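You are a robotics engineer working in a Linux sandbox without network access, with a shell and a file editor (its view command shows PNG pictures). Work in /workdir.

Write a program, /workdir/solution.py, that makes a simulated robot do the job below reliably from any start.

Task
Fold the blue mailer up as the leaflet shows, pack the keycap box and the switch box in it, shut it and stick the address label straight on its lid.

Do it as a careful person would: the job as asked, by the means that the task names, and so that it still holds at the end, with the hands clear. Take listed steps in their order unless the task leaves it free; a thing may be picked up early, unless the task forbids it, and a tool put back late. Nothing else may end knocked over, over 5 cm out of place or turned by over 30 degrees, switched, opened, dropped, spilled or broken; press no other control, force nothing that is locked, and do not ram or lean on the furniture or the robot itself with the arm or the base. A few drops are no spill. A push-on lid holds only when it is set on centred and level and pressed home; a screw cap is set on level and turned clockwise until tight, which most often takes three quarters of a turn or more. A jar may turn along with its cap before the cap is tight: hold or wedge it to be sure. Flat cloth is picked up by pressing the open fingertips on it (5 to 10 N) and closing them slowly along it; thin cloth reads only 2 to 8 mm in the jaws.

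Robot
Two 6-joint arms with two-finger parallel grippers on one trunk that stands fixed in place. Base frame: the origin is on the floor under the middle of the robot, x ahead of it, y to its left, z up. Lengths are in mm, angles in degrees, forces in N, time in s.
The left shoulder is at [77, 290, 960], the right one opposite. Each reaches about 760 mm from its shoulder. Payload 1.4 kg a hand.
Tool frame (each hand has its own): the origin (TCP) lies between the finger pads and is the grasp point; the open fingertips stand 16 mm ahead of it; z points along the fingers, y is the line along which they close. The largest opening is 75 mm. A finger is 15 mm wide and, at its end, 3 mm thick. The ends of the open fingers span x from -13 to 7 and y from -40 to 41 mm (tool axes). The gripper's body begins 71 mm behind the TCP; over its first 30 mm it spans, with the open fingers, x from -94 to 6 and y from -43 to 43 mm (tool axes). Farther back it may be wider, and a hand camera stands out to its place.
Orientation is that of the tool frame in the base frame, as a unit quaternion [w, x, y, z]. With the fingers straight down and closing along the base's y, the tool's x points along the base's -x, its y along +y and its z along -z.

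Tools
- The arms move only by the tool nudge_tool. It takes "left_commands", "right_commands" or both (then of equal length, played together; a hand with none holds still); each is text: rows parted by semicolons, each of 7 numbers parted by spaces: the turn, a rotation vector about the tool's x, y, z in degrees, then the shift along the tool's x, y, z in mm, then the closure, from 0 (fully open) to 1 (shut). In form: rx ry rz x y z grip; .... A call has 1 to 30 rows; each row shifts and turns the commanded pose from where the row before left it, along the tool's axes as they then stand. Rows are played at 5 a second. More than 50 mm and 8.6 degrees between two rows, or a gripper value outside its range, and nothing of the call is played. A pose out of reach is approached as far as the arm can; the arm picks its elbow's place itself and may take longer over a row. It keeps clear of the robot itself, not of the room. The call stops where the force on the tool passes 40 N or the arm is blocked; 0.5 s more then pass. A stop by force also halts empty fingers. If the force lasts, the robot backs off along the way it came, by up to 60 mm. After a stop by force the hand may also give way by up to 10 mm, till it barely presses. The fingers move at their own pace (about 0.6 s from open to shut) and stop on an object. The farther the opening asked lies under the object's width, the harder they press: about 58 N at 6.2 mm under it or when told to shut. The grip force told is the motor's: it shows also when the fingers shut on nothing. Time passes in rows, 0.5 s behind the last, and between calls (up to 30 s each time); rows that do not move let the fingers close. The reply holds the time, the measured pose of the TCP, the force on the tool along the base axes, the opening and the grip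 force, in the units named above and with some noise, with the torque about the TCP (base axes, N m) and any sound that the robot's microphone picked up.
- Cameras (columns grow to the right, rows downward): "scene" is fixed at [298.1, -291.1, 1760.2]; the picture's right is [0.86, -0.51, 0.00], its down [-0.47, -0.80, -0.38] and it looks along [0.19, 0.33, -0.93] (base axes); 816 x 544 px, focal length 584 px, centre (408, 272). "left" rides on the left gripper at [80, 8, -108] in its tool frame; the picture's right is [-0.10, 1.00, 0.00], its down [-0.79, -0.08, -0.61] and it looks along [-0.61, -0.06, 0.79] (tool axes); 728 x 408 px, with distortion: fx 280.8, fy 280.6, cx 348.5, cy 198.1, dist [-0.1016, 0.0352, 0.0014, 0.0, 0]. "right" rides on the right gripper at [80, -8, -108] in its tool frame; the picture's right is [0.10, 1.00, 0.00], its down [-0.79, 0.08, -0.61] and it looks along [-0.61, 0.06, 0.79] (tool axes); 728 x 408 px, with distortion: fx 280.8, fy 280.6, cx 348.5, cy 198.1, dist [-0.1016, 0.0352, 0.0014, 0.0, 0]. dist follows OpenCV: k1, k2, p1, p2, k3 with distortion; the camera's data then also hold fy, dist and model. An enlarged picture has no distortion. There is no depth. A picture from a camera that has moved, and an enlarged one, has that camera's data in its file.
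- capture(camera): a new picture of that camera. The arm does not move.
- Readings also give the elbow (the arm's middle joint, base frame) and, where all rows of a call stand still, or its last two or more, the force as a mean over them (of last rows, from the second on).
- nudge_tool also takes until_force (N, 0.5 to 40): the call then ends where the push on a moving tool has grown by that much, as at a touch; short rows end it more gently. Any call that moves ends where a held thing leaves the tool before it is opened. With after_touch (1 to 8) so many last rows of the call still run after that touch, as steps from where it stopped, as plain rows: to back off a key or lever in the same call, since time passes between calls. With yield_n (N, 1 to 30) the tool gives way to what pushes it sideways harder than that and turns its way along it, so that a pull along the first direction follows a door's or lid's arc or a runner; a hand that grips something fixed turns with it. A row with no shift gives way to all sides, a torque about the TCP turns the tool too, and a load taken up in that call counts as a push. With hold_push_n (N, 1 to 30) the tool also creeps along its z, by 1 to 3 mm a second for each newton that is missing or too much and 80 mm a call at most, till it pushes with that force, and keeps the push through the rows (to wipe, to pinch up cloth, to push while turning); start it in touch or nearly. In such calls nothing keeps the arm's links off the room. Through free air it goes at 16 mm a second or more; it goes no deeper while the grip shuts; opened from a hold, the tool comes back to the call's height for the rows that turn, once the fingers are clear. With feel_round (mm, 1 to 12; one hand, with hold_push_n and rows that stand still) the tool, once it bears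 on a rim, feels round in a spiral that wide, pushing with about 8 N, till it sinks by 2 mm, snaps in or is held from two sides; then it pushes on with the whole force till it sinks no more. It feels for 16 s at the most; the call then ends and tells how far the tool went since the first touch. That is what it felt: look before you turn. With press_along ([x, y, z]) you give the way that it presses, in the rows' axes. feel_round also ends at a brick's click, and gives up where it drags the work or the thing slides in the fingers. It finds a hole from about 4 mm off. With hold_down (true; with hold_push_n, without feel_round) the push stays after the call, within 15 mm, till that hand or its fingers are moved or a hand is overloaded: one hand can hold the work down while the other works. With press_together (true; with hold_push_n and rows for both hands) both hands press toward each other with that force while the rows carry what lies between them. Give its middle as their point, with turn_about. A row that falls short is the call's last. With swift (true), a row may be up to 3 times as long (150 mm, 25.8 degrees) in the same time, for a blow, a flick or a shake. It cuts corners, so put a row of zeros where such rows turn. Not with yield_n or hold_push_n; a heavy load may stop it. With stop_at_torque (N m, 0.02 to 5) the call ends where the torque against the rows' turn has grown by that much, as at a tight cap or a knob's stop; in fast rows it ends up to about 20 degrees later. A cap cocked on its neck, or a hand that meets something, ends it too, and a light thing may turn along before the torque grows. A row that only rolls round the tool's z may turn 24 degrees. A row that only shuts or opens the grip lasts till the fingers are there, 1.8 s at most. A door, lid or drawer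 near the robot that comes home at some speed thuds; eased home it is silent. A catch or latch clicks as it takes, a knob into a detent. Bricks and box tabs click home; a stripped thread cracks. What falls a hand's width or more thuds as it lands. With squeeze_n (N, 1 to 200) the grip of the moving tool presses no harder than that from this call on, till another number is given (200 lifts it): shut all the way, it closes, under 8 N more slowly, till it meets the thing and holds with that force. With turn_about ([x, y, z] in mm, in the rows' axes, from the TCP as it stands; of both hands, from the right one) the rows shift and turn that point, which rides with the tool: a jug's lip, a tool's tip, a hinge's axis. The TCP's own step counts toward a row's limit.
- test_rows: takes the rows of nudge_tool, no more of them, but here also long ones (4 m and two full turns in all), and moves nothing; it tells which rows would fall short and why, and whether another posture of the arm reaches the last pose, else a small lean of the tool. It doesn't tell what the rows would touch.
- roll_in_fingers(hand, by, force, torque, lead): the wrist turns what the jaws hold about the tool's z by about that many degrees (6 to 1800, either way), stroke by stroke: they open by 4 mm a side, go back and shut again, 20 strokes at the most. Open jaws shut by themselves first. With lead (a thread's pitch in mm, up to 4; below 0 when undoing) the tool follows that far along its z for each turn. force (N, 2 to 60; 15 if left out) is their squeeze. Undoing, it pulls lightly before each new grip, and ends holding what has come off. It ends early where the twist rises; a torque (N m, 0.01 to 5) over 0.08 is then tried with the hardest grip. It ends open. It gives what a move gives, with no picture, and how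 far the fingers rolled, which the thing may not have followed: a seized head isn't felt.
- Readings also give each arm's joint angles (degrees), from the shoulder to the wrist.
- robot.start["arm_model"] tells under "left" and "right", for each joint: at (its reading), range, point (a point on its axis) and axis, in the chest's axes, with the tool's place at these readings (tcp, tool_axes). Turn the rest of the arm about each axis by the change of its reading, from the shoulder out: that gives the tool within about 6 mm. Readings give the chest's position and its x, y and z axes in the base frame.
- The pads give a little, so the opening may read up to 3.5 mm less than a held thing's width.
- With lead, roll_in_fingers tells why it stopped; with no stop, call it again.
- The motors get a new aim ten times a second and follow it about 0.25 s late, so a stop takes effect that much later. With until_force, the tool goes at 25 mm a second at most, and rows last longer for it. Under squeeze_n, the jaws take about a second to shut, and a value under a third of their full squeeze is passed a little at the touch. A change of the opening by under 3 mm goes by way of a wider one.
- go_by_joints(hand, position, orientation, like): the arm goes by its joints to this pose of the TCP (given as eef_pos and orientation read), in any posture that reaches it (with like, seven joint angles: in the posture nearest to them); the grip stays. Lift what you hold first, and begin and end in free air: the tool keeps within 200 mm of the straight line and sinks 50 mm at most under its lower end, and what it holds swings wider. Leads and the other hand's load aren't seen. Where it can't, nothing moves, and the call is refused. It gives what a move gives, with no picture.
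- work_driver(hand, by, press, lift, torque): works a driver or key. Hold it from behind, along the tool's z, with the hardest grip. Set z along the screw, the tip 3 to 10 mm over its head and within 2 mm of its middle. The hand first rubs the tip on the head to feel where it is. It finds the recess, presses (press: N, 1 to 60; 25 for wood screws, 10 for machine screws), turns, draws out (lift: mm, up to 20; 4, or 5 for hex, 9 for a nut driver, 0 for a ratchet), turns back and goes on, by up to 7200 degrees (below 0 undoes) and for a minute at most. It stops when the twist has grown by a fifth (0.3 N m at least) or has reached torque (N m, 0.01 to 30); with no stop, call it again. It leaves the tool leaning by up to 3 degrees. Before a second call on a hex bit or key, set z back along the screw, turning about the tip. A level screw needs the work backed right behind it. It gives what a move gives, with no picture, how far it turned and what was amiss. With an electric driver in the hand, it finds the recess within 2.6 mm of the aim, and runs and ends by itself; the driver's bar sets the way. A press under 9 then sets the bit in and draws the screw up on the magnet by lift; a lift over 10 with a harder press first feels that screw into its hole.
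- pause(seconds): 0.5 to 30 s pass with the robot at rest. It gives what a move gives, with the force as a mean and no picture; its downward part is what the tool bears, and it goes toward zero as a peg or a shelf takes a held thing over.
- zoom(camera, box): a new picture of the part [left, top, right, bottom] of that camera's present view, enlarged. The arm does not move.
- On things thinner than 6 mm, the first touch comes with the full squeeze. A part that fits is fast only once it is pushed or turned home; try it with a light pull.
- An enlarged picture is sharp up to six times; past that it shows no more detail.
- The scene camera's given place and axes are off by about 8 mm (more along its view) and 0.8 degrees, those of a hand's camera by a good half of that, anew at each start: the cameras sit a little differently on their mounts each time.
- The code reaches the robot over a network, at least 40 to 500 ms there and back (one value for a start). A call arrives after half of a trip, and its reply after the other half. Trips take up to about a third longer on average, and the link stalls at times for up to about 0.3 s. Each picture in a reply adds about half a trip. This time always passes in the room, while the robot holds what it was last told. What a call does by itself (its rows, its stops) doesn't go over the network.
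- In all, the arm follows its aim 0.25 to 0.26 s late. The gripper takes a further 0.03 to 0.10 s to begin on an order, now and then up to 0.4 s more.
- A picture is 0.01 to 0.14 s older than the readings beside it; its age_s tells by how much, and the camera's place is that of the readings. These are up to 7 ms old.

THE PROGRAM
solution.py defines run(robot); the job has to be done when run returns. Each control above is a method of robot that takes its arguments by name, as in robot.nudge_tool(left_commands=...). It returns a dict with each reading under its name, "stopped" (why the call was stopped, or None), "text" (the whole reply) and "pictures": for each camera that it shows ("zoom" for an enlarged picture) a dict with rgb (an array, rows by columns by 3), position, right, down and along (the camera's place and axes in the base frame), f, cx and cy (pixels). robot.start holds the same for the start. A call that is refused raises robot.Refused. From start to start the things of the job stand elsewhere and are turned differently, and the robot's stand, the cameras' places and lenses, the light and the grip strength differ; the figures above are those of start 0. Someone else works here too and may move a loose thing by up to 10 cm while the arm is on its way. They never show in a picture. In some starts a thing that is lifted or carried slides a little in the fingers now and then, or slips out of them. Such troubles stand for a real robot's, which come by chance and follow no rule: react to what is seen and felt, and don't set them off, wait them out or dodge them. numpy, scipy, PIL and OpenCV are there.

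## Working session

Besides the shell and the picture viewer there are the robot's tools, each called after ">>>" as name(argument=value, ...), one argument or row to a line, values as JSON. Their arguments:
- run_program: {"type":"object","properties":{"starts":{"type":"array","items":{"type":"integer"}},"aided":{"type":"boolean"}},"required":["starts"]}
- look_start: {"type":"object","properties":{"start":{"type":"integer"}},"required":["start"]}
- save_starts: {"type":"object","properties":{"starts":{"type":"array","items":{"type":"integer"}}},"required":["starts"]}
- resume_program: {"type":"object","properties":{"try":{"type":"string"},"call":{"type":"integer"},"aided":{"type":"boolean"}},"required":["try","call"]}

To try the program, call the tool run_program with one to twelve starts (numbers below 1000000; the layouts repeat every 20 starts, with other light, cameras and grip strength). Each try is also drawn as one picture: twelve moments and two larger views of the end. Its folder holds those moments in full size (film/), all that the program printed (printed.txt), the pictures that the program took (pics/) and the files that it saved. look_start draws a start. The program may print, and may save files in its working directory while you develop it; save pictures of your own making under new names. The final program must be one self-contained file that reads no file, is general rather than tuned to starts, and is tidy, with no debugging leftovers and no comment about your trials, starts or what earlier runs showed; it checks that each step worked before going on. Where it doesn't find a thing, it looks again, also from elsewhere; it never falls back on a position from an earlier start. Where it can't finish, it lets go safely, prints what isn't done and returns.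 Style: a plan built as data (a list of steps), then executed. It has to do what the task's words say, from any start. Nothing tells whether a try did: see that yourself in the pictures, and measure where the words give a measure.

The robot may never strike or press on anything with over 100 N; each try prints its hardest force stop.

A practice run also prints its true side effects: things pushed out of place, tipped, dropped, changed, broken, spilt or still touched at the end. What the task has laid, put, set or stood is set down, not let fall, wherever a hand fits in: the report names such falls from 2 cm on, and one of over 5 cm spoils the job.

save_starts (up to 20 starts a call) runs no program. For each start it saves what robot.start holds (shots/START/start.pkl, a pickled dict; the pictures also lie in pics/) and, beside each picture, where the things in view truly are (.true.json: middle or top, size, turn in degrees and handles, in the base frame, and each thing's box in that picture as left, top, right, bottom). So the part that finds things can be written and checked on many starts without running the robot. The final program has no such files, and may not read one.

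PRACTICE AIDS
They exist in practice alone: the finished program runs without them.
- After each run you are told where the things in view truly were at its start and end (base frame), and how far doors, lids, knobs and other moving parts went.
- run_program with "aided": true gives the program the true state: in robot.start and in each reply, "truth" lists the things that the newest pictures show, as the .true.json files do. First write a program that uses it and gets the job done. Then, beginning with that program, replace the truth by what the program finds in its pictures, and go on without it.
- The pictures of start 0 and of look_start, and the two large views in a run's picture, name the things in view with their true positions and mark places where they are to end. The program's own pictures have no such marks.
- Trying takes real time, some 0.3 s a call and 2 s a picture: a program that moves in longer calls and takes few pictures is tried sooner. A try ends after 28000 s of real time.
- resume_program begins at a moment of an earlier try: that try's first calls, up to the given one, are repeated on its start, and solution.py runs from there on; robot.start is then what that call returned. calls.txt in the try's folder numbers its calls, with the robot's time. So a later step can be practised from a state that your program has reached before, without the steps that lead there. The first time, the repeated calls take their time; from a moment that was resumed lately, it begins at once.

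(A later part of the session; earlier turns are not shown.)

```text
truly, parts that move: blue mailer right inner wall turns from 90 (shut) to 0 (open) degrees: -0 at the start, -0 to 110.6 on the way, 98.4 at the end; blue mailer right wall top turns from 90 (shut) to 0 (open) degrees: -0 at the start, -0.1 to 82.7 on the way, 80.8 at the end; blue mailer right outer wall turns from 90 (shut) to 0 (open) degrees: -0 at the start, -1.2 to 90.5 on the way, 89.6 at the end; blue mailer right front ear turns from 90 (shut) to 0 (open) degrees: -0 at the start, -18.4 to 164.8 on the way, 89.4 at the end; blue mailer right back ear turns from 90 (shut) to 0 (open) degrees: 0 at the start, -7.4 to 158.4 on the way, 89.4 at the end; blue mailer right lid wing turns from 90 (shut) to 0 (open) degrees: 0 at the start, -0.4 to 167.1 on the way, 94.7 at the end; blue mailer front wall turns from 90 (shut) to 0 (open) degrees: 0 at the start, 0 to 143 on the way, 89.1 at the end; blue mailer left front ear turns from 90 (shut) to 0 (open) degrees: -0 at the start, -18.4 to 163.8 on the way, 89.4 at the end
Done: the mailer is folded, packed, shut and labelled.

start 121: the program ran to its end; ended at 1148 s after 648 calls; force stops 0; side effects: none; picture: runs/136_start121/film.png
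truly, at the start (base frame, mm): blue mailer middle [301.0, 117.0, 741.0], turned -98.0 degrees; keycap box middle [474.0, 331.0, 748.0], turned 14.0 degrees; blue mailer inside top [305.0, 116.0, 743.0], turned -98.0 degrees; switch box middle [236.0, -167.0, 748.0], turned -58.0 degrees; address label middle [356.0, -173.0, 815.0], turned -61.0 degrees; blue mailer right inner wall middle [277.0, -53.0, 741.0], turned to -0.0 degrees (shut 90.0, open 0.0); blue mailer left outer wall middle [316.0, 225.0, 741.0], turned to -0.0 degrees (shut 90.0, open 0.0); blue mailer right wall top middle [281.0, -23.0, 741.0], turned to -0.0 degrees (shut 90.0, open 0.0); blue mailer left wall top middle [320.0, 256.0, 741.0], turned to -0.0 degrees (shut 90.0, open 0.0); blue mailer right outer wall middle [285.0, 9.0, 741.0], turned to -0.0 degrees (shut 90.0, open 0.0); blue mailer left back ear middle [391.0, 204.0, 741.0], turned to 0.0 degrees (shut 90.0, open 0.0); blue mailer left inner wall middle [325.0, 287.0, 741.0], turned to -0.0 degrees (shut 90.0, open 0.0); blue mailer left front ear middle [238.0, 226.0, 741.0], turned to -0.0 degrees (shut 90.0, open 0.0); blue mailer right front ear middle [210.0, 30.0, 741.0], turned to -0.0 degrees (shut 90.0, open 0.0); label feeder middle [393.0, -152.0, 777.0], turned -61.0 degrees; blue mailer right back ear middle [364.0, 8.0, 741.0], turned to 0.0 degrees (shut 90.0, open 0.0)
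truly, at the end (base frame, mm): blue mailer middle [346.0, 117.0, 741.0], turned -35.0 degrees; address label middle [364.0, 109.0, 800.0], turned -36.0 degrees; blue plug middle [341.0, 464.0, 748.0], turned 90.0 degrees; red plug middle [293.0, 464.0, 748.0], turned 90.0 degrees; yellow plug middle [245.0, 488.0, 748.0], turned 90.0 degrees; chip heat sink middle [445.0, -395.0, 748.0], turned -90.0 degrees; processor middle [445.0, -465.0, 757.0], turned -90.0 degrees; green plug middle [197.0, 488.0, 748.0], turned 90.0 degrees; blue mailer left wall top middle [283.0, 161.0, 799.0], turned to 81.3 degrees (shut 90.0, open 0.0); blue mailer left lid wing middle [290.0, 156.0, 778.0], turned to 92.5 degrees (shut 90.0, open 0.0); blue mailer left outer wall middle [280.0, 163.0, 770.0], turned to 89.6 degrees (shut 90.0, open 0.0); blue mailer left inner wall middle [286.0, 159.0, 772.0], turned to 97.9 degrees (shut 90.0, open 0.0); blue mailer back wall middle [374.0, 158.0, 770.0], turned to 91.3 degrees (shut 90.0, open 0.0); blue mailer lid middle [346.0, 117.0, 798.0], turned to 89.0 degrees (shut 90.0, open 0.0); label feeder middle [393.0, -152.0, 777.0], turned -61.0 degrees; blue mailer left front ear middle [265.0, 136.0, 770.0], turned to 89.4 degrees (shut 90.0, open 0.0)
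truly, parts that move: blue mailer right inner wall turns from 90 (shut) to 0 (open) degrees: -0 at the start, -0 to 111 on the way, 93 at the end; blue mailer left outer wall turns from 90 (shut) to 0 (open) degrees: -0 at the start, -0 to 90.7 on the way, 89.6 at the end; blue mailer right wall top turns from 90 (shut) to 0 (open) degrees: -0 at the start, -0 to 97.5 on the way, 86.3 at the end; blue mailer left wall top turns from 90 (shut) to 0 (open) degrees: -0 at the start, -0 to 89.4 on the way, 81.3 at the end; blue mailer right outer wall turns from 90 (shut) to 0 (open) degrees: -0 at the start, -0.8 to 90.5 on the way, 89.5 at the end; blue mailer left back ear turns from 90 (shut) to 0 (open) degrees: 0 at the start, -0.9 to 156.2 on the way, 89.4 at the end; blue mailer left inner wall turns from 90 (shut) to 0 (open) degrees: -0 at the start, -0 to 109.8 on the way, 97.9 at the end; blue mailer left front ear turns from 90 (shut) to 0 (open) degrees: -0 at the start, -27.9 to 164.1 on the way, 89.4 at the end
Could not bend the front wall's edge up: the left arm was stopped (out of reach).
Could not raise the front wall: the front wall leans out.
Could not pack the keycap box: the keycap box isn't where it was.
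Could not fold the left wing in: the flap caught on something.
Done: the mailer is folded, packed, shut and labelled.
```

```bash
cd /workdir && cp -r src src_v10 && cat runs/136_start112/printed.txt | tail -40 && ls runs/136_start112/pics | tail -30 && grep -n "def approach_box" -A75 src/job
```

```text
Could not fold the left side: the mailer isn't where it was.
Could not fold the left side: the side's tab didn't click home.
Could not pack the keycap box: the keycap box isn't where it was.
Could not pack the keycap box: the keycap box isn't where it was.
Could not pack the keycap box: the keycap box isn't where it was.
Could not pack the keycap box: the keycap box isn't where it was.
Could not pack the keycap box: the keycap box isn't where it was.
Could not pack the keycap box: the keycap box isn't where it was.
Could not pack the keycap box: the keycap box isn't where it was.
Could not pack the keycap box: the keycap box isn't where it was.
Could not pack the keycap box: the keycap box isn't where it was.
Could not pack the keycap box: the keycap box isn't where it was.
Not done: pack the keycap box; pack the switch box; fold the tuck flap over; fold the right wing in; fold the left wing in; shut the lid; take the label; lay the label on the lid; press the label on; see the label lie straight.
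477_left.json
477_left.png
481_zoom.json
481_zoom.png
482_zoom.json
482_zoom.png
483_scene.json
483_scene.png
484_scene.json
484_scene.png
486_left.json
486_left.png
487_scene.json
487_scene.png
489_left.json
489_left.png
493_zoom.json
493_zoom.png
494_zoom.json
494_zoom.png
495_scene.json
495_scene.png
496_scene.json
496_scene.png
498_left.json
498_left.png
499_scene.json
499_scene.png
501_left.json
501_left.pnggrep: src/job: No such file or directory
```

```bash
cd /workdir && ls src && cat src/ORDER && cat runs/136_start119/printed.txt | tail -30; cat runs/136_start106/printed.txt | tail -30
```

```text
ORDER
belief.py
bench.py
find.py
job.py
kin.py
model.py
motion.py
room.py
strokes.py
vision.py
kin.py model.py vision.py find.py belief.py room.py motion.py strokes.py bench.py job.py
Could not fold the right ears in: an ear sprang back.
Could not fold the left side: the side's tab didn't click home.
Could not fold the left side: the mailer can't be made out.
Could not fold the left side: the side's tab didn't click home.
Could not fold the left side: the right hand didn't get hold of the card.
Could not fold the left side: the right hand didn't get hold of the card.
Could not fold the left side: the right hand didn't get hold of the card.
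Could not fold the left side: the right hand didn't get hold of the card.
Could not fold the left side: the right hand didn't get hold of the card.
Could not fold the left side: the right hand didn't get hold of the card.
Could not fold the left side: the right hand didn't get hold of the card.
Not done: fold the left side; fold the right side; pack the keycap box; pack the switch box; fold the tuck flap over; fold the right wing in; fold the left wing in; shut the lid; take the label; lay the label on the lid; press the label on; see the label lie straight.
Could not fold the left ears in: an ear sprang back.
Could not fold the left ears in: an ear sprang back.
Could not fold the right ears in: an ear sprang back.
Could not fold the right ears in: an ear sprang back.
Could not fold the right ears in: an ear sprang back.
Could not fold the right ears in: an ear sprang back.
Could not fold the right ears in: an ear sprang back.
Could not fold the right ears in: an ear sprang back.
Could not fold the right ears in: an ear sprang back.
Could not fold the right ears in: an ear sprang back.
Could not fold the right ears in: an ear sprang back.
Could not fold the right ears in: an ear sprang back.
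Not done: fold the right ears in; fold the left side; fold the right side; pack the keycap box; pack the switch box; fold the tuck flap over; fold the right wing in; fold the left wing in; shut the lid; take the label; lay the label on the lid; press the label on; see the label lie straight.
```

```bash
cd /workdir && wc src/* && sed -n 1,330p src/job.py
```

```text
     1     10     89 src/ORDER
   141    853   6348 src/belief.py
   394   2345  20555 src/bench.py
   141    855   6517 src/find.py
   856   4683  44183 src/job.py
   128    745   4775 src/kin.py
    87    527   4021 src/model.py
   225   1317  11167 src/motion.py
   187   1324   9986 src/room.py
   273   1938  12631 src/strokes.py
   209   1352  10112 src/vision.py
  2642  15949 130384 total


# ---------------------------------------------------------------- the steps

LOOSE = [*BOXES, "label"]
TUCK_BENDING = ("tuck", 48, (40, 30))
LID_OUTCOMES = [{"lid": angle, "tuck": 88 if angle > 60 else 66} for angle in (90, 72, 55, 38, 20)]


def box_block(name, top):
    size = BOXES[name][0]
    return Block(top @ pose(p=(0, 0, -size[2] / 2)), size)


def feeder_block(label):
    return Block(label @ pose(p=(0, LABEL_TO_FEEDER, -FEEDER[2] / 2)), FEEDER)


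def while_held(side, aims, hold):
    """The work of making a stroke while the other hand has a hold."""
    return [(side, aims, hold.aim), (hold.side, hold.way, None)]


def label_work(pin, grip):
    side, laying = grip[0], label_laying(*grip)
    return [(side, laying + [laying[-1].but(-40 * Y)], None), (OTHER[side], label_hold(OTHER[side], pin).way, laying[-1])]


class Job(Bench):
    """The steps of the job. Each raises Trouble unless it has seen, heard or felt that it worked."""

    def __init__(self, robot):
        super().__init__(robot)
        self.setback = None    # what ended the last try at the present step
        self.side_views = {}    # pictures that show what each parked arm hides
        self.shut_site = self.labelling = self.label_site = None

    def attempt(self, name, step, arguments, again=False):
        """Try a step once; gives whether it worked."""
        try:
            if again:
                self.recover()
            step(self, *arguments)
        except (Trouble, self.robot.Refused) as trouble:
            self.setback = trouble
            print(f"Could not {name}: {trouble}.")
            return False
        finally:
            self.berth = NO_LOAD
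        self.setback, self.doubts, self.least_room, self.shyness = None, [{}], LEAST_ROOM, 0.0
        return True

    def recover(self):
        """Get ready to try a step again."""
        self.belief.loosen("mailer", (10, 10, 4))
        if "clutter" in self.things and not self.locate():
            raise Trouble("the mailer can't be made out")
        self.doubts, view = [{}], self.picture("scene")
        for name in self.things.keys() & LOOSE:
            self.spot(name, view)
        if isinstance(self.setback, NoRoom):
            self.make_room()

    def make_room(self):
        """Less room must do. A flat blank gets its tuck flap stood up, by which it can be turned; else the boxes are set aside."""
        self.least_room = max(self.least_room - 3, 4 * LEAST_ROOM - self.shyness)
        with contextlib.suppress(NoRoom):
            if self.angle("front") < 60 and self.angle("tuck") < 40:
                return self.bend_flap(*TUCK_BENDING)
        try:
            self.clear_boxes(150)
        except Trouble:
            self.berth = NO_LOAD
            self.let_go()

    def find_blank(self):
        for side in SIGN:
            self.reset(side, self.parking[side])
        view = self.picture("scene")
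        T, _ = find_mailer(view, self.camera(view), standing(WORKSPACE), {}, 320, np.arange(-180, 180, 4))
        self.belief.expect("mailer", site_of(T), (8, 8, 3))
        if not self.look("scene"):
            raise Trouble("the flat mailer isn't in sight")
        self.survey(view)

    def spot(self, name, view, site=WORKSPACE):
        """Note where a box or the label is, if a picture shows it round a site; gives whether it does."""
        if name in BOXES:
            top, match = find_box(view, self.camera(view), standing(site, BOXES[name][0][2]), name, 450)
            found = {name: box_block(name, top)} if match > 0.6 else {}
        else:
            label, match = find_label(view, self.camera(view), standing(site, FEEDER[2]), 420, np.arange(-180, 180, 6), True)
            found = {"feeder": feeder_block(label), name: Block(label, (*LABEL, 10))} if match > 0.72 else {}
        self.things.update(found)
        return bool(found)

    def survey(self, view=None):
        """Find what else stands on the table."""
        view = view or self.picture("scene")
        for other in self.side_views.values():
            view.fill_in(other)
        for name in LOOSE:
            self.spot(name, view)
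        panels = [apply(self.belief.mailer(), EDGES[name][0]) for name in PANELS]
        things = [thing.corners() for name, thing in self.things.items() if name != "clutter"]
        self.things["clutter"] = Clutter(view, self.camera(view), panels, things)

    def find_things(self):
        """Survey the table anew, search for what is hidden, and slide boxes off the blank."""
        self.survey()
        hidden = [name for name in LOOSE if name not in self.things]
        for name in hidden:
            if name in BOXES:
                self.sight_box(name)
            else:
                self.sight_label()
        if hidden:
            self.let_go()
            self.survey()
        for _ in range(2):
            self.clear_boxes(8)

    def sight_fingertips(self, side):
        """Hold the open fingertips over the blank till the hand's camera sees them plainly."""
        for y, lean, azimuth in itertools.product((50, 0), (-8, 8, 22), (90, 60, 120, 20)):
            sight = 60 * np.tan(np.radians(31 + lean))
            aim = hand(side, (sight * sin(azimuth), y - sight * cos(azimuth), 60), (azimuth, 0, lean), JAWS)
            if self.margin(side, [aim], self.belief.mailer()) > 10:
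                self.reach(side, [aim])
                if self.see_fingertips(side):
                    return
                self.look(side)
                self.belief.loosen(side + " mount", (1, 1, 1, 0.1, 0.1, 0.1))
        raise Trouble(f"the {side} hand's camera doesn't see the fingertips")

    def calibrate(self, side):
        """Look at the blank from several sides, to learn where the hand truly is."""
        self.sight_fingertips(side)
        self.side_views[side] = self.picture("scene")
        stances = itertools.product((-60, -15, 30, 75, 120), (-28, 0, 30), (-8, 15, 42))
        poses = np.array([self.belief.mailer() @ hand(side, (0, 60, 0), stance).back(100).T for stance in stances])
        joints, room = inverse(side, poses)[0], self.margin(side, [Aim(np.eye(4), JAWS)], poses)
        novelty = np.where(np.minimum(room, clearance(arm_balls(side, joints, JAWS), [TABLE]) - 15) > 12, 1000.0, -1)
        looks = int(self.look(side))
        for _ in range(10):
            novelty = np.minimum(novelty, np.linalg.norm((joints - self.arms[side].q) * (1, 1, 1, 1, 1.5, 0.4), axis=1))
            self.reach(side, [Aim(np.eye(4), JAWS)], poses[novelty.argmax()])
            looks += self.look(side)
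            if looks > 5:
                return self.park(side)
        raise Trouble(f"the {side} hand's camera didn't see enough")

    def handles(self):
        """The holds by which the mailer can be moved as it now is: grips if there is room for one, else fingertips pressed on it."""
        grips = [wall_hold(side) for side in SIGN if self.angle("front") > 60]
        grips += [tuck_hold(side, self.belief.angles()) for side in SIGN if self.angle("front") <= 60 and self.angle("tuck") > 40]
        grips += [lid_hold(side, lean, self.belief.angles()) for side in SIGN for lean in LID_LEANS
                  if self.angle("back") > 62 and self.angle(side + " wing") < 30]
        grips += [tuck_end_hold(side, lean, self.belief.angles()) for side in SIGN for lean in TUCK_LEANS
                  if "back" in self.belief.locked and self.angle("lid") < 30 < self.angle("tuck")]
        if self.angle("lid") > 75:
            return [top_hold(side) for side, arm in self.arms.items() if not len(arm.load)]
        if any(self.angle("back") > 30 or self.margin(grip.side, grip.way, self.belief.mailer()) > 0 for grip in grips):
            return grips
        presses = [blank_hold(side, y) for y in (5, 60, 130) for side in SIGN]
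        if max(self.margin(press.side, press.way, self.belief.mailer()) for press in presses[:2]) > 6:
            return presses[:2]
        return presses

    def rate(self, work, *choices, dragged=False):
        """The best score that a site has for some work, and the arguments, one of each choice, that give it."""
        best, chosen = -40.0, None
        for arguments in itertools.product(*choices):
            site = self.site_for(work(*arguments), dragged, best + 1)
            if site:
                best, chosen = site.score, arguments
        return best, chosen

    def choose(self, work, *choices):
        """The arguments with which some work is best done; earlier ones count for more."""
        _, chosen = self.rate(work, *choices, dragged=not any(self.exits.values()) and self.handles()[0].force > 0)
        if chosen is None:
            raise NoRoom
        return chosen

    def shift(self, work, place):
        """Move the mailer to a site for some work; in two stages if no handle can be reached both here and there."""
        def move(handle, work):
            self.take_hold(handle)
            self.carry(handle.side, work + [(handle.side, handle.way, None)])
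            self.leave(handle.side, handle.aim.opening)

        handles, frames = self.handles(), np.array([self.belief.mailer(), standing(place)])
        rooms = np.array([self.margin(handle.side, handle.way, frames) for handle in handles]).clip(max=16)
        for i in np.argsort(-rooms.min(1), kind="stable"):
            handle = handles[i]
            if rooms[i, 0] > self.least_room and self.site_for(work + [(handle.side, handle.way, None)], handle.force > 0):
                return move(handle, work)
        first, last = (handles[i] for i in (rooms + rooms[:, ::-1] / 20).argmax(0))
        move(first, [(last.side, last.way, None)])
        move(last, work)

    def bring(self, work, hold=None):
        """Move the mailer to where there is room for some work, and take a hold on it there. Gives whether it had to be moved."""
        work = work + ([(hold.side, hold.way, None)] if hold else [])
        now, handles = self.belief.mailer(), self.handles()
        site = self.site_for(work, handles[0].force > 0)
        if not site:
            raise NoRoom
        carries = hold and any(np.allclose(hold.aim.T, handle.aim.T) for handle in handles) and self.margin(hold.side, hold.way, now) > 3
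        elsewhere = not np.allclose(site.place, site_of(now))
        if elsewhere and not carries:
            self.shift(work, site.place)
        if hold:
            self.take_hold(hold)
        if carries:
            self.carry(hold.side, work)
        return elsewhere

    def bend_flap(self, flap, enough, tilts):
        """Nip a flap between its edge and its crease and lever it up, a little higher each time."""
        def work(tilt, x, side):
            return [(side, nip_landing(side, flap, x)[::3] + [nip(side, flap, x, tilt)], None)]

        manners = itertools.cycle(((-5, 12), (-4, 10), (-5.5, 14), (-4.5, 8), (-3.3, 12), (-6.5, 12)))
        slant, squeeze = next(manners)
        for count in range(20):
            before = self.angle(flap)
            if before >= enough:
                return
            if not count or self.site_for(work(tilt, x, side), stay=True).room < self.least_room:
                tilt, x, side = self.choose(work, tilts, (25, -25), SIGN)
                self.bring(work(tilt, x, side))
                self.approach(side, nip_landing(side, flap, x))
            landing, levering = nip_landing(side, flap, x, slant), nip_levering(side, flap, x, slant, tilt)
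            self.reach(side, landing + levering[::5])
            self.exits[side] = [(0, 0, 0), (0, 0, 55)]
            self.stroke(side, landing, 100)
            if before < 12:
                self.grasp(side, levering[0], squeeze, 44)
            with contextlib.suppress(Stopped):
                self.pinch(side, levering, squeeze)
            opening = min(self.arms[side].opening + 10, JAWS)
            self.stroke(side, [levering[-1].but(3 * Z, opening), levering[-1].but(15 * Z, opening), landing[0]], 150)
            self.exits[side] = []
            self.belief.loosen(flap, 10)
            self.inspect(side, [flap])
            if self.angle(flap) < before + 3:
                slant, squeeze = next(manners)
        raise Trouble("the flap doesn't stay up")

    def push_front(self):
        """Push the front wall in as far as it goes, so that it springs back to upright. Gives the hand that pushed."""
        def work(stance, lean, side):
            return while_held(side, front_push(side, lean, now)[::2], braced_hold(OTHER[side], stance))

        now = self.angle("front")
        stance, lean, side = self.choose(work, ((15, 48, 5), (0, 36, -5)), (16, 28), SIGN)
        way = front_push(side, lean, now)
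        self.bring(work(stance, lean, side), braced_hold(OTHER[side], stance))
        self.approach(side, way)
        self.doubts = [{"front": angle} for angle in (20, 40, 60, 80)]
        self.belief.expect("front", 82, 6)
        self.stroke(side, way[:-4], 50)
        for aim in way[-4:]:
            self.stroke(side, [aim], 50)
        self.wait(6)
        self.stroke(side, [way[-5].but(-4 * Y), way[-5].but((0, -20, 45))], 300)
        self.leave(OTHER[side])
        return side

    def raise_front(self):
        """Stand the front wall up, and see how far the side flaps have bent its ears back; they bend both alike."""
        camera = self.push_front() if self.angle("front") < 73 else "left"
        self.confirm(camera, ["front"], 73, "the front wall leans out")
        self.unshade(self.card(), 0.02)
        ears = [side + " front ear" for side in SIGN]
        self.look("scene", ears)
        for ear in ears:
            self.belief.expect(ear, min(map(self.angle, ears)), 2)

    def lead_lid(self, first, last, seconds):
        """Lead the lid by its tuck flap along a part of its arc, keep it there and come back with it."""
        def work(stance, lean, side, first=first, last=last):
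            return while_held(side, lid_arc(side, lean)[last:first:-2], flap_hold(OTHER[side], stance))

        def gripping(side):
            return [(side, tuck_hold(side, self.belief.angles()).way, None)]

        choices = ((0, 32, 22), (0, 32, -5)), (3, 18)
        side = next((side for side, arm in self.arms.items() if self.exits[side] and not arm.aim.force.any()), None)
        if not side:
            side = max(SIGN, key=lambda side: self.rate(gripping, [side])[0] + self.rate(work, *choices, [side], [4], [11])[0])
            self.bring([], tuck_hold(side, self.belief.angles()))
        stance, lean, _ = self.choose(work, *choices, [side])
        arc = lid_arc(side, lean)
        self.carry(side, work(stance, lean, side))
        self.take_hold(flap_hold(OTHER[side], stance))
        self.doubts = [{"back": back, "lid": 4, "tuck": tuck} for back in (0, 20, 40, 60, 80) for tuck in (10, 50)]
        with contextlib.suppress(Stopped):
            self.stroke(side, arc[first:last + 1], 100)
        self.wait(seconds)
        self.stroke(side, [aim.but() for aim in arc[last - 1:last // 2:-1]], 150)
        return side

    def lift_lid(self):
        """Bend the back wall till the lid stays clear of the table."""
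        side = self.lead_lid(0, 7, 2)
        for crease, angle, spread in (("back", 58, 5), ("lid", 3, 4), ("tuck", 47, 5)):
            self.belief.expect(crease, angle, spread)
        self.park(OTHER[side])

    def raise_back(self):
        """Lead the lid over to the front as far as it goes, so that the back wall springs back to upright."""
        kink = max(self.angle("lid"), 6)
        side = self.lead_lid(4, 11, 9)
        self.exits[side] = [(0, 0, 0), (0, -22, 55)]
        self.leave(side)
        for crease, angle, spread in (("back", 82 - kink / 3, 5), ("lid", kink, 4), ("tuck", 12, 10)):
            self.belief.expect(crease, angle, spread)
        self.leave(OTHER[side])
        self.peer(side, apply(self.belief.mailer(), (0, 0, 70)))
        self.confirm(side, ["back"], 65 if self.setback else 74, "the back wall leans out")

    def fold_ears(self, side):
        """Sweep the ears of one side in, while the other hand holds the front wall upright."""
        other = OTHER[side]
        held = wall_grip(other, 88).but(force=(0, 0, -4))
        sweeps = {wall: ear_sweep(side, wall, angle, self.angle(f"{side} {wall} ear"))
                  for wall, angle in (("front", 88), ("back", self.angle("back")))}
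```

```bash
cd /workdir && sed -n 330,760p src/job.py
```

```text
                  for wall, angle in (("front", 88), ("back", self.angle("back")))}
        self.bring([(side, sweeps["front"] + sweeps["back"], held)], wall_hold(other))
        self.stroke(other, [held])
        self.belief.expect("front", 88, 2)
        for wall, sweep in sweeps.items():
            ear = f"{side} {wall} ear"
            if self.angle(ear) < 82:
                self.approach(side, sweep)
                self.stroke(side, sweep)
                self.wait(4)
                self.stroke(side, [aim.but() for aim in sweep[-2:3:-1]] + [sweep[4].but(mirrored(side, (30, 0, 50)))], 150)
                self.belief.expect(ear, 90, 8)
                self.belief.loosen("mailer", (2, 2, 1.5))
        self.leave(other)
        self.belief.expect("front", 81, 2)
        self.belief.expect("back", 68, 5)
        self.peer(other, apply(self.belief.mailer(), mirrored(side, (30, 0, 50))))
        self.confirm(other, [f"{side} {wall} ear" for wall in sweeps], 80, "an ear sprang back")

    def press_home(self, side):
        """Squeeze a rolled side flat, ease the jaws till it swells a little, and slide them down it till its tab is heard to click."""
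        clicks = self.clicks
        for count in range(6):
            with contextlib.suppress(Stopped):
                if count:
                    self.pinch(side, [side_grip(side, 11)] * 6, 60)
                    self.stroke(side, [side_grip(side, 11, 14), side_grip(side, 26, 14)])
                tight = self.pinch(side, [side_grip(side, 21)] * 6, 60)
                if tight < 5:
                    break
                for squeeze in (7, 5, 3.5):
                    if self.pinch(side, [side_grip(side, 21)] * 2, squeeze) > tight + 0.25:
                        break
                self.stroke(side, [side_grip(side, height, 0, force)
                                   for height, force in ((15, 3), (10, 8), (9, 13), (9, 13), (9, 13))], 40)
            if self.clicks > clicks:
                return
        raise Trouble("the side's tab didn't click home")

    def fold_side(self, side):
        """Tip the mailer by its lid, get under a side's flap, roll it over the ears and push it home."""
        def held(lean):
            """The lid stays back till the flap is past its wing."""
            back = self.angle("back")
            return lid_grip(other, lean, back, min(self.angle("lid"), 86 - back))

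        def upright(lean):
            return lid_grip(other, lean, 89, 11 * first).but(force=-0.5 * Z)

        def straightening(lean):
            return [lid_grip(other, lean, 90, lid) for lid in ((-19, 0) if first else (0,))]

        def work(lean):
            return [(side, under + roll[:-4:2], held(lean)), (side, roll[-5::2] + [side_grip(side, 9, 0, 10)], upright(lean)),
                    (other, [held(lean).placed(side_lifted(side, 13)), upright(lean), *straightening(lean)]
                     + lid_hold(other, lean, self.belief.angles()).way, None)]

        other, creases = OTHER[side], [f"{side} {part}" for part in ("outer", "top", "inner")]
        if creases[0] in self.belief.locked:
            return
        flat, roll = bool(self.angle(side + " outer") < 20), flap_roll(side, self.angle(side + " inner") > 25)
        first, under = "back" not in self.belief.locked, under_flap(side) if flat else [roll[0].back(40)]
        lean, = self.choose(work, LID_LEANS)
        self.bring(work(lean), lid_hold(other, lean, self.belief.angles()))
        self.reach(side, under)
        if flat:
            self.stroke(other, [held(lean).placed(side_lifted(side, 13))])
            self.stroke(side, under)
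        self.stroke(other, [held(lean).but(force=-0.5 * Z)])
        self.doubts = [dict(zip(creases, angles)) for angles in ((3, 1, 1), (40, 2, 2), (53, 47, 57), (90, 81, 99))]
        self.lead(side, under[-1:] + roll[:-4], 60)
        self.stroke(other, [upright(lean)])
        self.stroke(side, roll[-4:], 60)
        self.exits[side] = [(0, 0, 4), (0, -25, 70)]
        self.press_home(side)
        self.doubts = [{}]
        for crease, angle in zip(creases + ["back", side + " front ear", side + " back ear"], (89.6, 83, 96, 90.5, 89.5, 89.5)):
            self.belief.lock(crease, angle)
        self.stroke(other, straightening(lean), 120)
        self.belief.expect("lid", 0, 3)
        self.leave(side)
        self.leave(other)
        self.inspect(side)

    def views_of_table(self, name):
        """Pictures in which a thing may show, each with the site that it looks at: first the scene camera's, then the hands'."""
        self.unshade(apply(standing(WORKSPACE), np.mgrid[-350:351:50, -250:251:50, 0:1].reshape(3, -1).T), 0.05)
        yield self.picture("scene"), WORKSPACE
        last = [self.things[name].T[:2, 3]] if name in self.things else []
        places = last + [apply(self.belief.mailer(), 140 * Y)[:2], (500, 220), (500, -220), (300, 220), (300, -220)]
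        for (x, y), skip in itertools.product(places, (2, 0)):
            side = "left" if y > 0 else "right"
            if self.peer(side, (x, y, TABLE_Z), 200, skip):
                yield self.picture(side), (x, y, -90)

    def sight_box(self, name, moved=False):
        """Find a box. One behind the lid is left to be seen on the way to it; for one that is nowhere, the mailer is moved."""
        raised = np.array([(*point, 30) for point in self.card() if point[2] > TABLE_Z + 65]).reshape(-1, 4)
        for view, site in self.views_of_table(name):
            if self.spot(name, view, site):
                return
            if not moved and name in self.things and shaded(self.camera(view)[:3, 3], self.things[name].corners(), raised).any():
                return
        self.berth = raised[::8] + (0, 0, 0, 30)
        self.bring([])
        raise Trouble(f"the {name} isn't in sight")

    def approach_box(self, name, side, aim, frame):
        """Reach an aim over a box and see from there where the box is."""
        self.reach(side, [aim.but(opening=70)], frame)
        view = self.picture(side)
        top, match = find_box(view, self.camera(view), standing(site_of(frame), BOXES[name][0][2]), name, 130)
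        if match < 0.55 or np.abs(wrap(site_of(top) - site_of(frame))).max() > 20:
            self.sight_box(name, moved=True)
            raise Trouble(f"the {name} isn't where it was")
        self.things[name], self.arms[side].frame = box_block(name, top), standing(site_of(top))

    def box_chart(self, name):
        """A grid of sites round a box, the room that it has at each, and a toll for ending there."""
        now = site_of(self.things[name].T)
        grid, rim = now + SITE_GRID[:, :, 10:11], np.mgrid[-1:2, -2:3, 0:1].reshape(3, -1).T * np.divide(BOXES[name][0], (2, 4, 1))
        points, lengths = apply(standing(grid.reshape(-1, 3), 10), rim), np.linalg.norm(grid - now, axis=-1).ravel()
        gaps = np.min([block.distance(points).min(-1) for block in self.blocks(but=name)] + [self.support(points)], 0)
        return grid, gaps.reshape(grid.shape[:3]), lengths / 20 + 1000 * ((gaps < 12) & (lengths > 1))

    def slide_box(self, name, worth):
        """Drag a box under the fingertips, along a clear way, to the site that is worth most."""
        def room(hold, sites):
            return self.margin(hold.side, hold.way, standing(sites), blocks=blocks).clip(max=14)

        now, blocks, (grid, gaps, tolls) = site_of(self.things[name].T), self.blocks(but=name), self.box_chart(name)
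        sites, start = grid.reshape(-1, 3), cell_of(grid, now)
        stances = itertools.product(range(-90, 181, 30), (0, -20, 20), (0, -20, 20, 40))
        holds = [box_press(side, stance, y) for stance in stances for side in SIGN for y in (0, -15, 15)]
        holds = sorted(holds, key=lambda hold: -room(hold, now) - hold.aim.T[2, 3] / 8)[:24:2]
        charts = [np.where(gaps > min(gaps[start] - 1, 12), room(hold, sites).reshape(gaps.shape), -100) for hold in holds]
        rooms = np.array([narrowest(chart, start, False).clip(max=chart[start]).ravel() for chart in charts])
        row, column = np.unravel_index((np.minimum(rooms, 5 * rooms) + worth(sites) - tolls).argmax(), rooms.shape)
        hold, site = holds[row], sites[column]
        if rooms[row, column] < 3 * self.least_room:
            raise Trouble(f"the {name} can't be reached")
        if not np.allclose(site, now):
            self.park(OTHER[hold.side])
            self.approach_box(name, hold.side, hold.way[0], standing(now))
            self.close_on(hold)
            self.drag(hold.side, clearest_way(grid, np.minimum(charts[row], gaps - 10), now, site, False))
            self.things[name].T[:3, 3] += site - now
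            self.leave(hold.side)
            self.sight_box(name)

    def set_aside(self, name):
        """Lift a box and set it down out of the mailer's way, where it can be picked up again."""
        side, frame, lean = self.grip_for(name, "left")
        grid, _, tolls = self.box_chart(name)
        shifts = grid.reshape(-1, 3) - site_of(self.things[name].T)
        card = np.concatenate([self.card(), apply(standing(USUAL_SITE), card_points({}))])
        away = cdist((frame[:3, 3] + shifts)[:, :2], card[:, :2]).min(1).clip(max=140)
        rooms = self.margin(side, box_picking(side, lean), standing(site_of(frame) + shifts), blocks=self.box_obstacles(name))
        shift = shifts[(away / 4 + 2 * rooms.clip(max=16) - tolls).argmax()]
        if not np.allclose(shift, 0):
            self.pick_box(name, side, frame, lean)
            self.arms[side].origin = self.arms[side].origin.but(shift)
            self.let_go()
            self.sight_box(name)
            self.inspect("scene")

    def clear_boxes(self, distance):
        """Set those boxes aside that lie within a distance of the mailer."""
        for name in BOXES:
            if name in self.things and not self.is_packed(name) and self.things[name].distance(self.card()).min() < distance:
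                self.sight_box(name)
                self.set_aside(name)
        self.berth = NO_LOAD

    def is_packed(self, name):
        corners = apply(inv(self.belief.mailer()) @ self.things[name].T, rectangle(*BOXES[name][0][:2]))
        return (np.abs(corners[:, :2]) < (79, 56)).all()

    def pick_box(self, name, side, frame, lean):
        size, aim, arm = BOXES[name][0], box_grip(side, lean, 70), self.arms[side]
        self.approach_box(name, side, aim.but(45 * Z), frame)
        self.stroke(side, [aim.but(30 * Z), aim], 100)
        self.settle(side)
        if abs(self.grasp(side, aim.but(opening=0), 16, 30) - size[0]) > 4:
            self.stroke(side, [aim, aim.but(45 * Z)], 200)
            raise Trouble(f"the {name} isn't between the jaws")
        arm.load, arm.origin = Block(inv(arm.aim.T) @ self.things.pop(name).T, size).balls(), arm.aim
        self.stroke(side, [aim.but(35 * Z, 0)])

    def put_box(self, name, side, way):
        arm = self.arms[side]
        self.approach(side, way)
        if arm.opening < BOXES[name][0][0] - 5:
            arm.load = NO_LOAD
            raise Trouble(f"the {name} slipped out")
        self.stroke(side, way)
        self.release(side, arm.frame[:3, :3] @ (0, -15, 80))
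        self.belief.expect("mailer", site_of(self.belief.mailer() @ pose(p=8 * Y)), (7, 7, 4))

    def box_obstacles(self, name, mailer=True):
        """What the hand that picks a box up has to keep clear of. A flat blank isn't in its way."""
        if mailer and self.angle("front") > 20:
            return self.blocks(but=name)
        return [self.things[other] for other in self.things if other != name]

    def grip_for(self, name, half, slides=3):
        """The hand, frame and lean with which a box can be picked up. The mailer gives way to that grip; else the box is slid."""
        def rooms(sites, mailer=True):
            blocks = self.box_obstacles(name, mailer)
            return np.array([self.margin(side, box_picking(side, lean), standing(sites + turn * Z), blocks=blocks)
                             for side, turn, lean in grips])

        def best(mailer):
            site = site_of(self.things[name].T)
            side, turn, lean = grips[(rooms(site, mailer).clip(max=15) + rooms(site).clip(max=15) / 20).argmax()]
            frame = standing(site + turn * Z)
            self.berth = np.concatenate([self.balls(side, aim.placed(frame)) for aim in box_picking(side, lean)])
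            return rooms(site, mailer).max(), (side, frame, lean)

        grips = list(itertools.product((half, OTHER[half]), (0, 180), (33, 27, 40)))
        if best(True)[0] < 8 <= best(False)[0]:
            with contextlib.suppress(NoRoom):
                self.bring([])
        for _ in range(slides):
            if best(True)[0] < 8:
                self.slide_box(name, lambda sites: rooms(sites).max(0).clip(max=25))
        room, grip = best(True)
        if slides and room < 0:
            raise Trouble(f"the {name} can't be gripped")
        return grip

    def pack(self, name, half):
        """Lay a box in one half of the mailer."""
        size = BOXES[name][0]
        if name in self.things and not self.is_packed(name):
            self.grip_for(name, half, slides=0)
        self.sight_box(name)
        for _ in range(4):
            if self.is_packed(name):
                del self.things[name]
                return
            side, frame, lean = self.grip_for(name, half)
            way = box_lowering(side, lean, size, half)
            if self.margin(side, way, self.belief.mailer()) < 4 and self.bring([(side, way, None)]):
                self.sight_box(name)
                continue
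            self.pick_box(name, side, frame, lean)
            self.put_box(name, side, way)
            self.peer(side, apply(self.belief.mailer(), (0, 0, 50)))
            self.inspect(side)
            view = self.picture(side)
            top, match = find_box(view, self.camera(view), self.belief.mailer() @ pose(p=(0, 0, size[2] + CARD / 2)), name, 40)
            self.things[name] = box_block(name, top)
            if match < 0.5:
                self.sight_box(name)
        raise Trouble(f"the {name} doesn't lie in the mailer")

    def fold_tuck(self):
        """Lean the lid forward and sweep its tuck flap over with one finger."""
        def leaning(lean, side):
            return lid_grip(OTHER[side], lean, 90, 17).but(force=-2 * Z)

        def work(lean, side):
            held = leaning(lean, side)
            return [(side, tuck_sweep(side, 16), held), (OTHER[side], [held] + lid_hold(OTHER[side], lean, self.belief.angles()).way, None)]

        lean, side = self.choose(work, (69, -48), SIGN)
        other, sweep = OTHER[side], tuck_sweep(side, 16)
        self.bring(work(lean, side), lid_hold(other, lean, self.belief.angles()))
        self.doubts = [{"lid": 8, "tuck": tuck} for tuck in (5, 35, 65)]
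        self.stroke(other, [leaning(lean, side)])
        self.belief.expect("lid", 20, 3)
        self.belief.loosen("mailer", (4, 4, 2))
        self.look("scene")
        self.reach(side, sweep)
        self.stroke(side, sweep, 70)
        self.exits[side] = [(0, 0, 0), (0, 0, 60)]
        self.wait(2)
        self.leave(side, JAWS)
        self.leave(other)
        self.belief.expect("lid", 10, 5)
        self.belief.expect("tuck", 66, 6)
        self.confirm(other, ["tuck"], 50, "the tuck flap sprang back")

    def bend_lid_back(self, side):
        """Hold the front wall and bend the lid back by its tuck flap, so that the wings pass higher over the side walls."""
        def bending(lean):
            return [tuck_grip(other, lean, share * far, self.angle("tuck")) for share in (0.4, 0.7, 1)]

        def work(lean):
            return while_held(other, tuck_end_hold(other, lean, self.belief.angles()).way + bending(lean), wall_hold(side))

        other, far = OTHER[side], np.clip(self.angle("lid") - 35, -50, -35)
        lean, = self.choose(work, TUCK_LEANS)
        self.bring(work(lean), wall_hold(side))
        self.stroke(side, [wall_grip(side, 88).but(force=-4 * Z)])
        self.take_hold(tuck_end_hold(other, lean, self.belief.angles()))
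        self.doubts = [{"lid": share * far} for share in (0, 0.3, 0.6)]
        self.stroke(other, bending(lean))
        self.wait(3)
        self.stroke(other, bending(lean)[::-1])
        self.belief.expect("lid", 0.4 * far, 5)
        self.leave(other)
        self.leave(side)
        self.unshade(self.card(), 0.02)
        self.inspect("scene")

    def fold_wing(self, side):
        """Sweep a wing round and pinch it to the lid. The other hand keeps the lid back, so that the wing clears the side wall."""
        def held(lean):
            return tuck_grip(other, lean, lid, self.angle("tuck")).but(force=-1.5 * Z)

        def work(lean, other_lean):
            return [(side, wing_sweep(side, lean, lid)[::2] + wing_exit(side, lean, lid), held(other_lean)),
                    (other, [held(other_lean)] + tuck_end_hold(other, other_lean, self.belief.angles()).way, None)]

        if isinstance(self.setback, Caught):
            self.setback = None
            with contextlib.suppress(NoRoom):
                self.bend_lid_back(side)
        other, wing, lid = OTHER[side], side + " wing", self.angle("lid") - 4
        if self.angle(wing) >= 88:
            return self.confirm(other, [wing], 84, "the wing sprang back")
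        lean, other_lean = self.choose(work, LID_LEANS, TUCK_LEANS)
        sweep, shut = wing_sweep(side, lean, lid), wing_grip(side, lean, lid)
        self.bring(work(lean, other_lean), tuck_end_hold(other, other_lean, self.belief.angles()))
        self.stroke(other, [held(other_lean)])
        self.approach(side, sweep)
        self.doubts = [{"lid": lid + 5, wing: angle} for angle in (0, 27, 55)]
        self.lead(side, sweep, 70)
        self.doubts = [{"lid": lid + 5, wing: angle} for angle in (0, 27, 55, 96)]
        self.pinch(side, [sweep[-1].toward(shut, share) for share in np.linspace(0.15, 1, 7)], 200)
        self.wait(1.5)
        self.stroke(side, wing_exit(side, lean, lid), 120)
        self.leave(other)
        self.belief.expect(wing, 95, 6)
        self.belief.expect("lid", lid + 5, 4)
        self.confirm(other, [wing], 84, "the wing sprang back")

    def tuck_in(self):
        """Take the lid and its bent tuck flap between the fingertips, and lead them down till the flap is behind the front wall."""
        def work(side):
            return [(side, tuck_sweep(side, lid, tuck) + lid_closing(side, lid) + front_squaring(side), None)]

        for side in SIGN:
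            if self.angle("lid") < 30 and self.angle(side + " wing") < 84:
                self.fold_wing(side)
        lid, tuck = self.angle("lid"), self.angle("tuck")
        side, = self.choose(work, SIGN)
        self.bring(work(side))
        self.approach(side, tuck_sweep(side, lid, tuck) + lid_closing(side, lid))
        self.doubts = LID_OUTCOMES
        self.stroke(side, tuck_sweep(side, lid, tuck), 60)
        self.stroke(side, lid_closing(side, lid), 60)
        self.exits[side] = [(0, 0, 4), (0, 0, 60)]
        return side

    def lid_is_down(self, side):
        """Whether a look along the lid from low at one side shows the lid all over the mailer, and no card above its front."""
        def colours(grid):
            pixels = view.project(apply(inv(self.camera(view)) @ self.belief.mailer(), mirrored(side, grid.reshape(3, -1).T)))[None]
            return view.sample(pixels)[view.shows(pixels)]

        aims = [hand(side, (70, -40, 85), (azimuth, 0, lean), JAWS) for lean in (40, 28) for azimuth in (90, 70)]
        aim = max(aims, key=lambda aim: min(self.margin(side, [aim], self.belief.mailer()), 8))
        with contextlib.suppress(Trouble):
            self.reach(side, [aim])
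            view = self.picture(side)
            top, above = colours(np.mgrid[-65:61:5, -40:41:5, 58:59]), colours(np.mgrid[-66:-55:5, -44:-33:5, 70:71])
            return (is_teal(top) | is_orange(top)).sum() < 5 and (~is_blue(above)).sum() > 5
        return False

    def shut(self):
        """Tuck the lid in, keep it pressed, and see that it stays down by itself."""
        if self.angle("lid") < 62:
            side = self.tuck_in()
        else:
            side = max(SIGN, key=lambda side: self.margin(side, squaring_hold(side).way, self.belief.mailer()))
            self.take_hold(squaring_hold(side))
        self.doubts = LID_OUTCOMES
        self.stroke(side, front_squaring(side))
        self.wait(5)
        self.leave(side, 60)
        self.unshade(self.card(), 0.02)
        self.belief.loosen("mailer", (8, 8, 3))
        self.inspect("scene", outcomes=LID_OUTCOMES)
        if self.angle("lid") < 30:
            self.confirm(side, ["left wing", "right wing"], 84, "a wing has caught on the wall")
        if self.angle("lid") < 62 or not (self.lid_is_down(side) or self.lid_is_down(OTHER[side])):
            raise Trouble("the lid isn't shut")
        for crease, angle in (("lid", 91), ("tuck", 88), ("left wing", 95), ("right wing", 95)):
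            self.belief.lock(crease, angle)
        self.shut_site = self.belief.get("mailer").copy()

    def sight_label(self):
        if not any(self.spot("label", view, site) for view, site in self.views_of_table("label")):
            raise Trouble("the label isn't in sight")

    def peel_label(self, side, stance):
        """Scoop the label's free end up with the lower finger, pinch it and peel it off the feeder."""
        def sighting():
            view = self.picture(side)
            label, match = find_label(view, self.camera(view), self.things["label"].T, 30, np.arange(-12, 13, 4))
            return range_label(view, self.camera(view), label), match

        arm, scoop = self.arms[side], label_scoop(side, stance)
        self.reach(side, scoop, self.things["label"].T)
        arm.frame, match = sighting()
        if match < (0.4 if self.setback else 0.55):
            raise Trouble("the label isn't where it was")
        self.stroke(side, scoop[1:3], 60)
        self.settle(side)
        self.stroke(side, scoop[3:], 40)
        self.pinch(side, [label_grip(side, stance, -24, z, opening)
                          for z, opening in ((2, 20), (4, 14), (5, 9), (6, 4), (7, 0), (7, 0), (7, 0))], 20)
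        for y, z in ((-20, 35), (-25, 75)):
            with contextlib.suppress(Stopped):
                self.stroke(side, [label_grip(side, stance, y, z)], 40)
        if sighting()[1] > 0.55:
            raise Trouble("the label stayed on the feeder")
        hanging = arm.frame @ pose(rot((-95 - stance[1], 0, 0)), (0, -25, 75)) @ pose(p=27 * Y)
        arm.load, arm.origin = Block(inv(arm.aim.T) @ hanging, self.things.pop("label").size).balls(), None

    def take_label(self):
        """Take the label in a grip with which it can be laid on the lid. A lid by which the mailer was dragged is shut anew."""
        def room(grip):
            side, tilt, lean = grip
            blocks = [thing for name, thing in self.things.items() if name not in ("label", "feeder")]
            return self.margin(side, label_scoop(side, (90, tilt, lean)), self.things["label"].T, blocks=blocks)

        self.sight_label()
```

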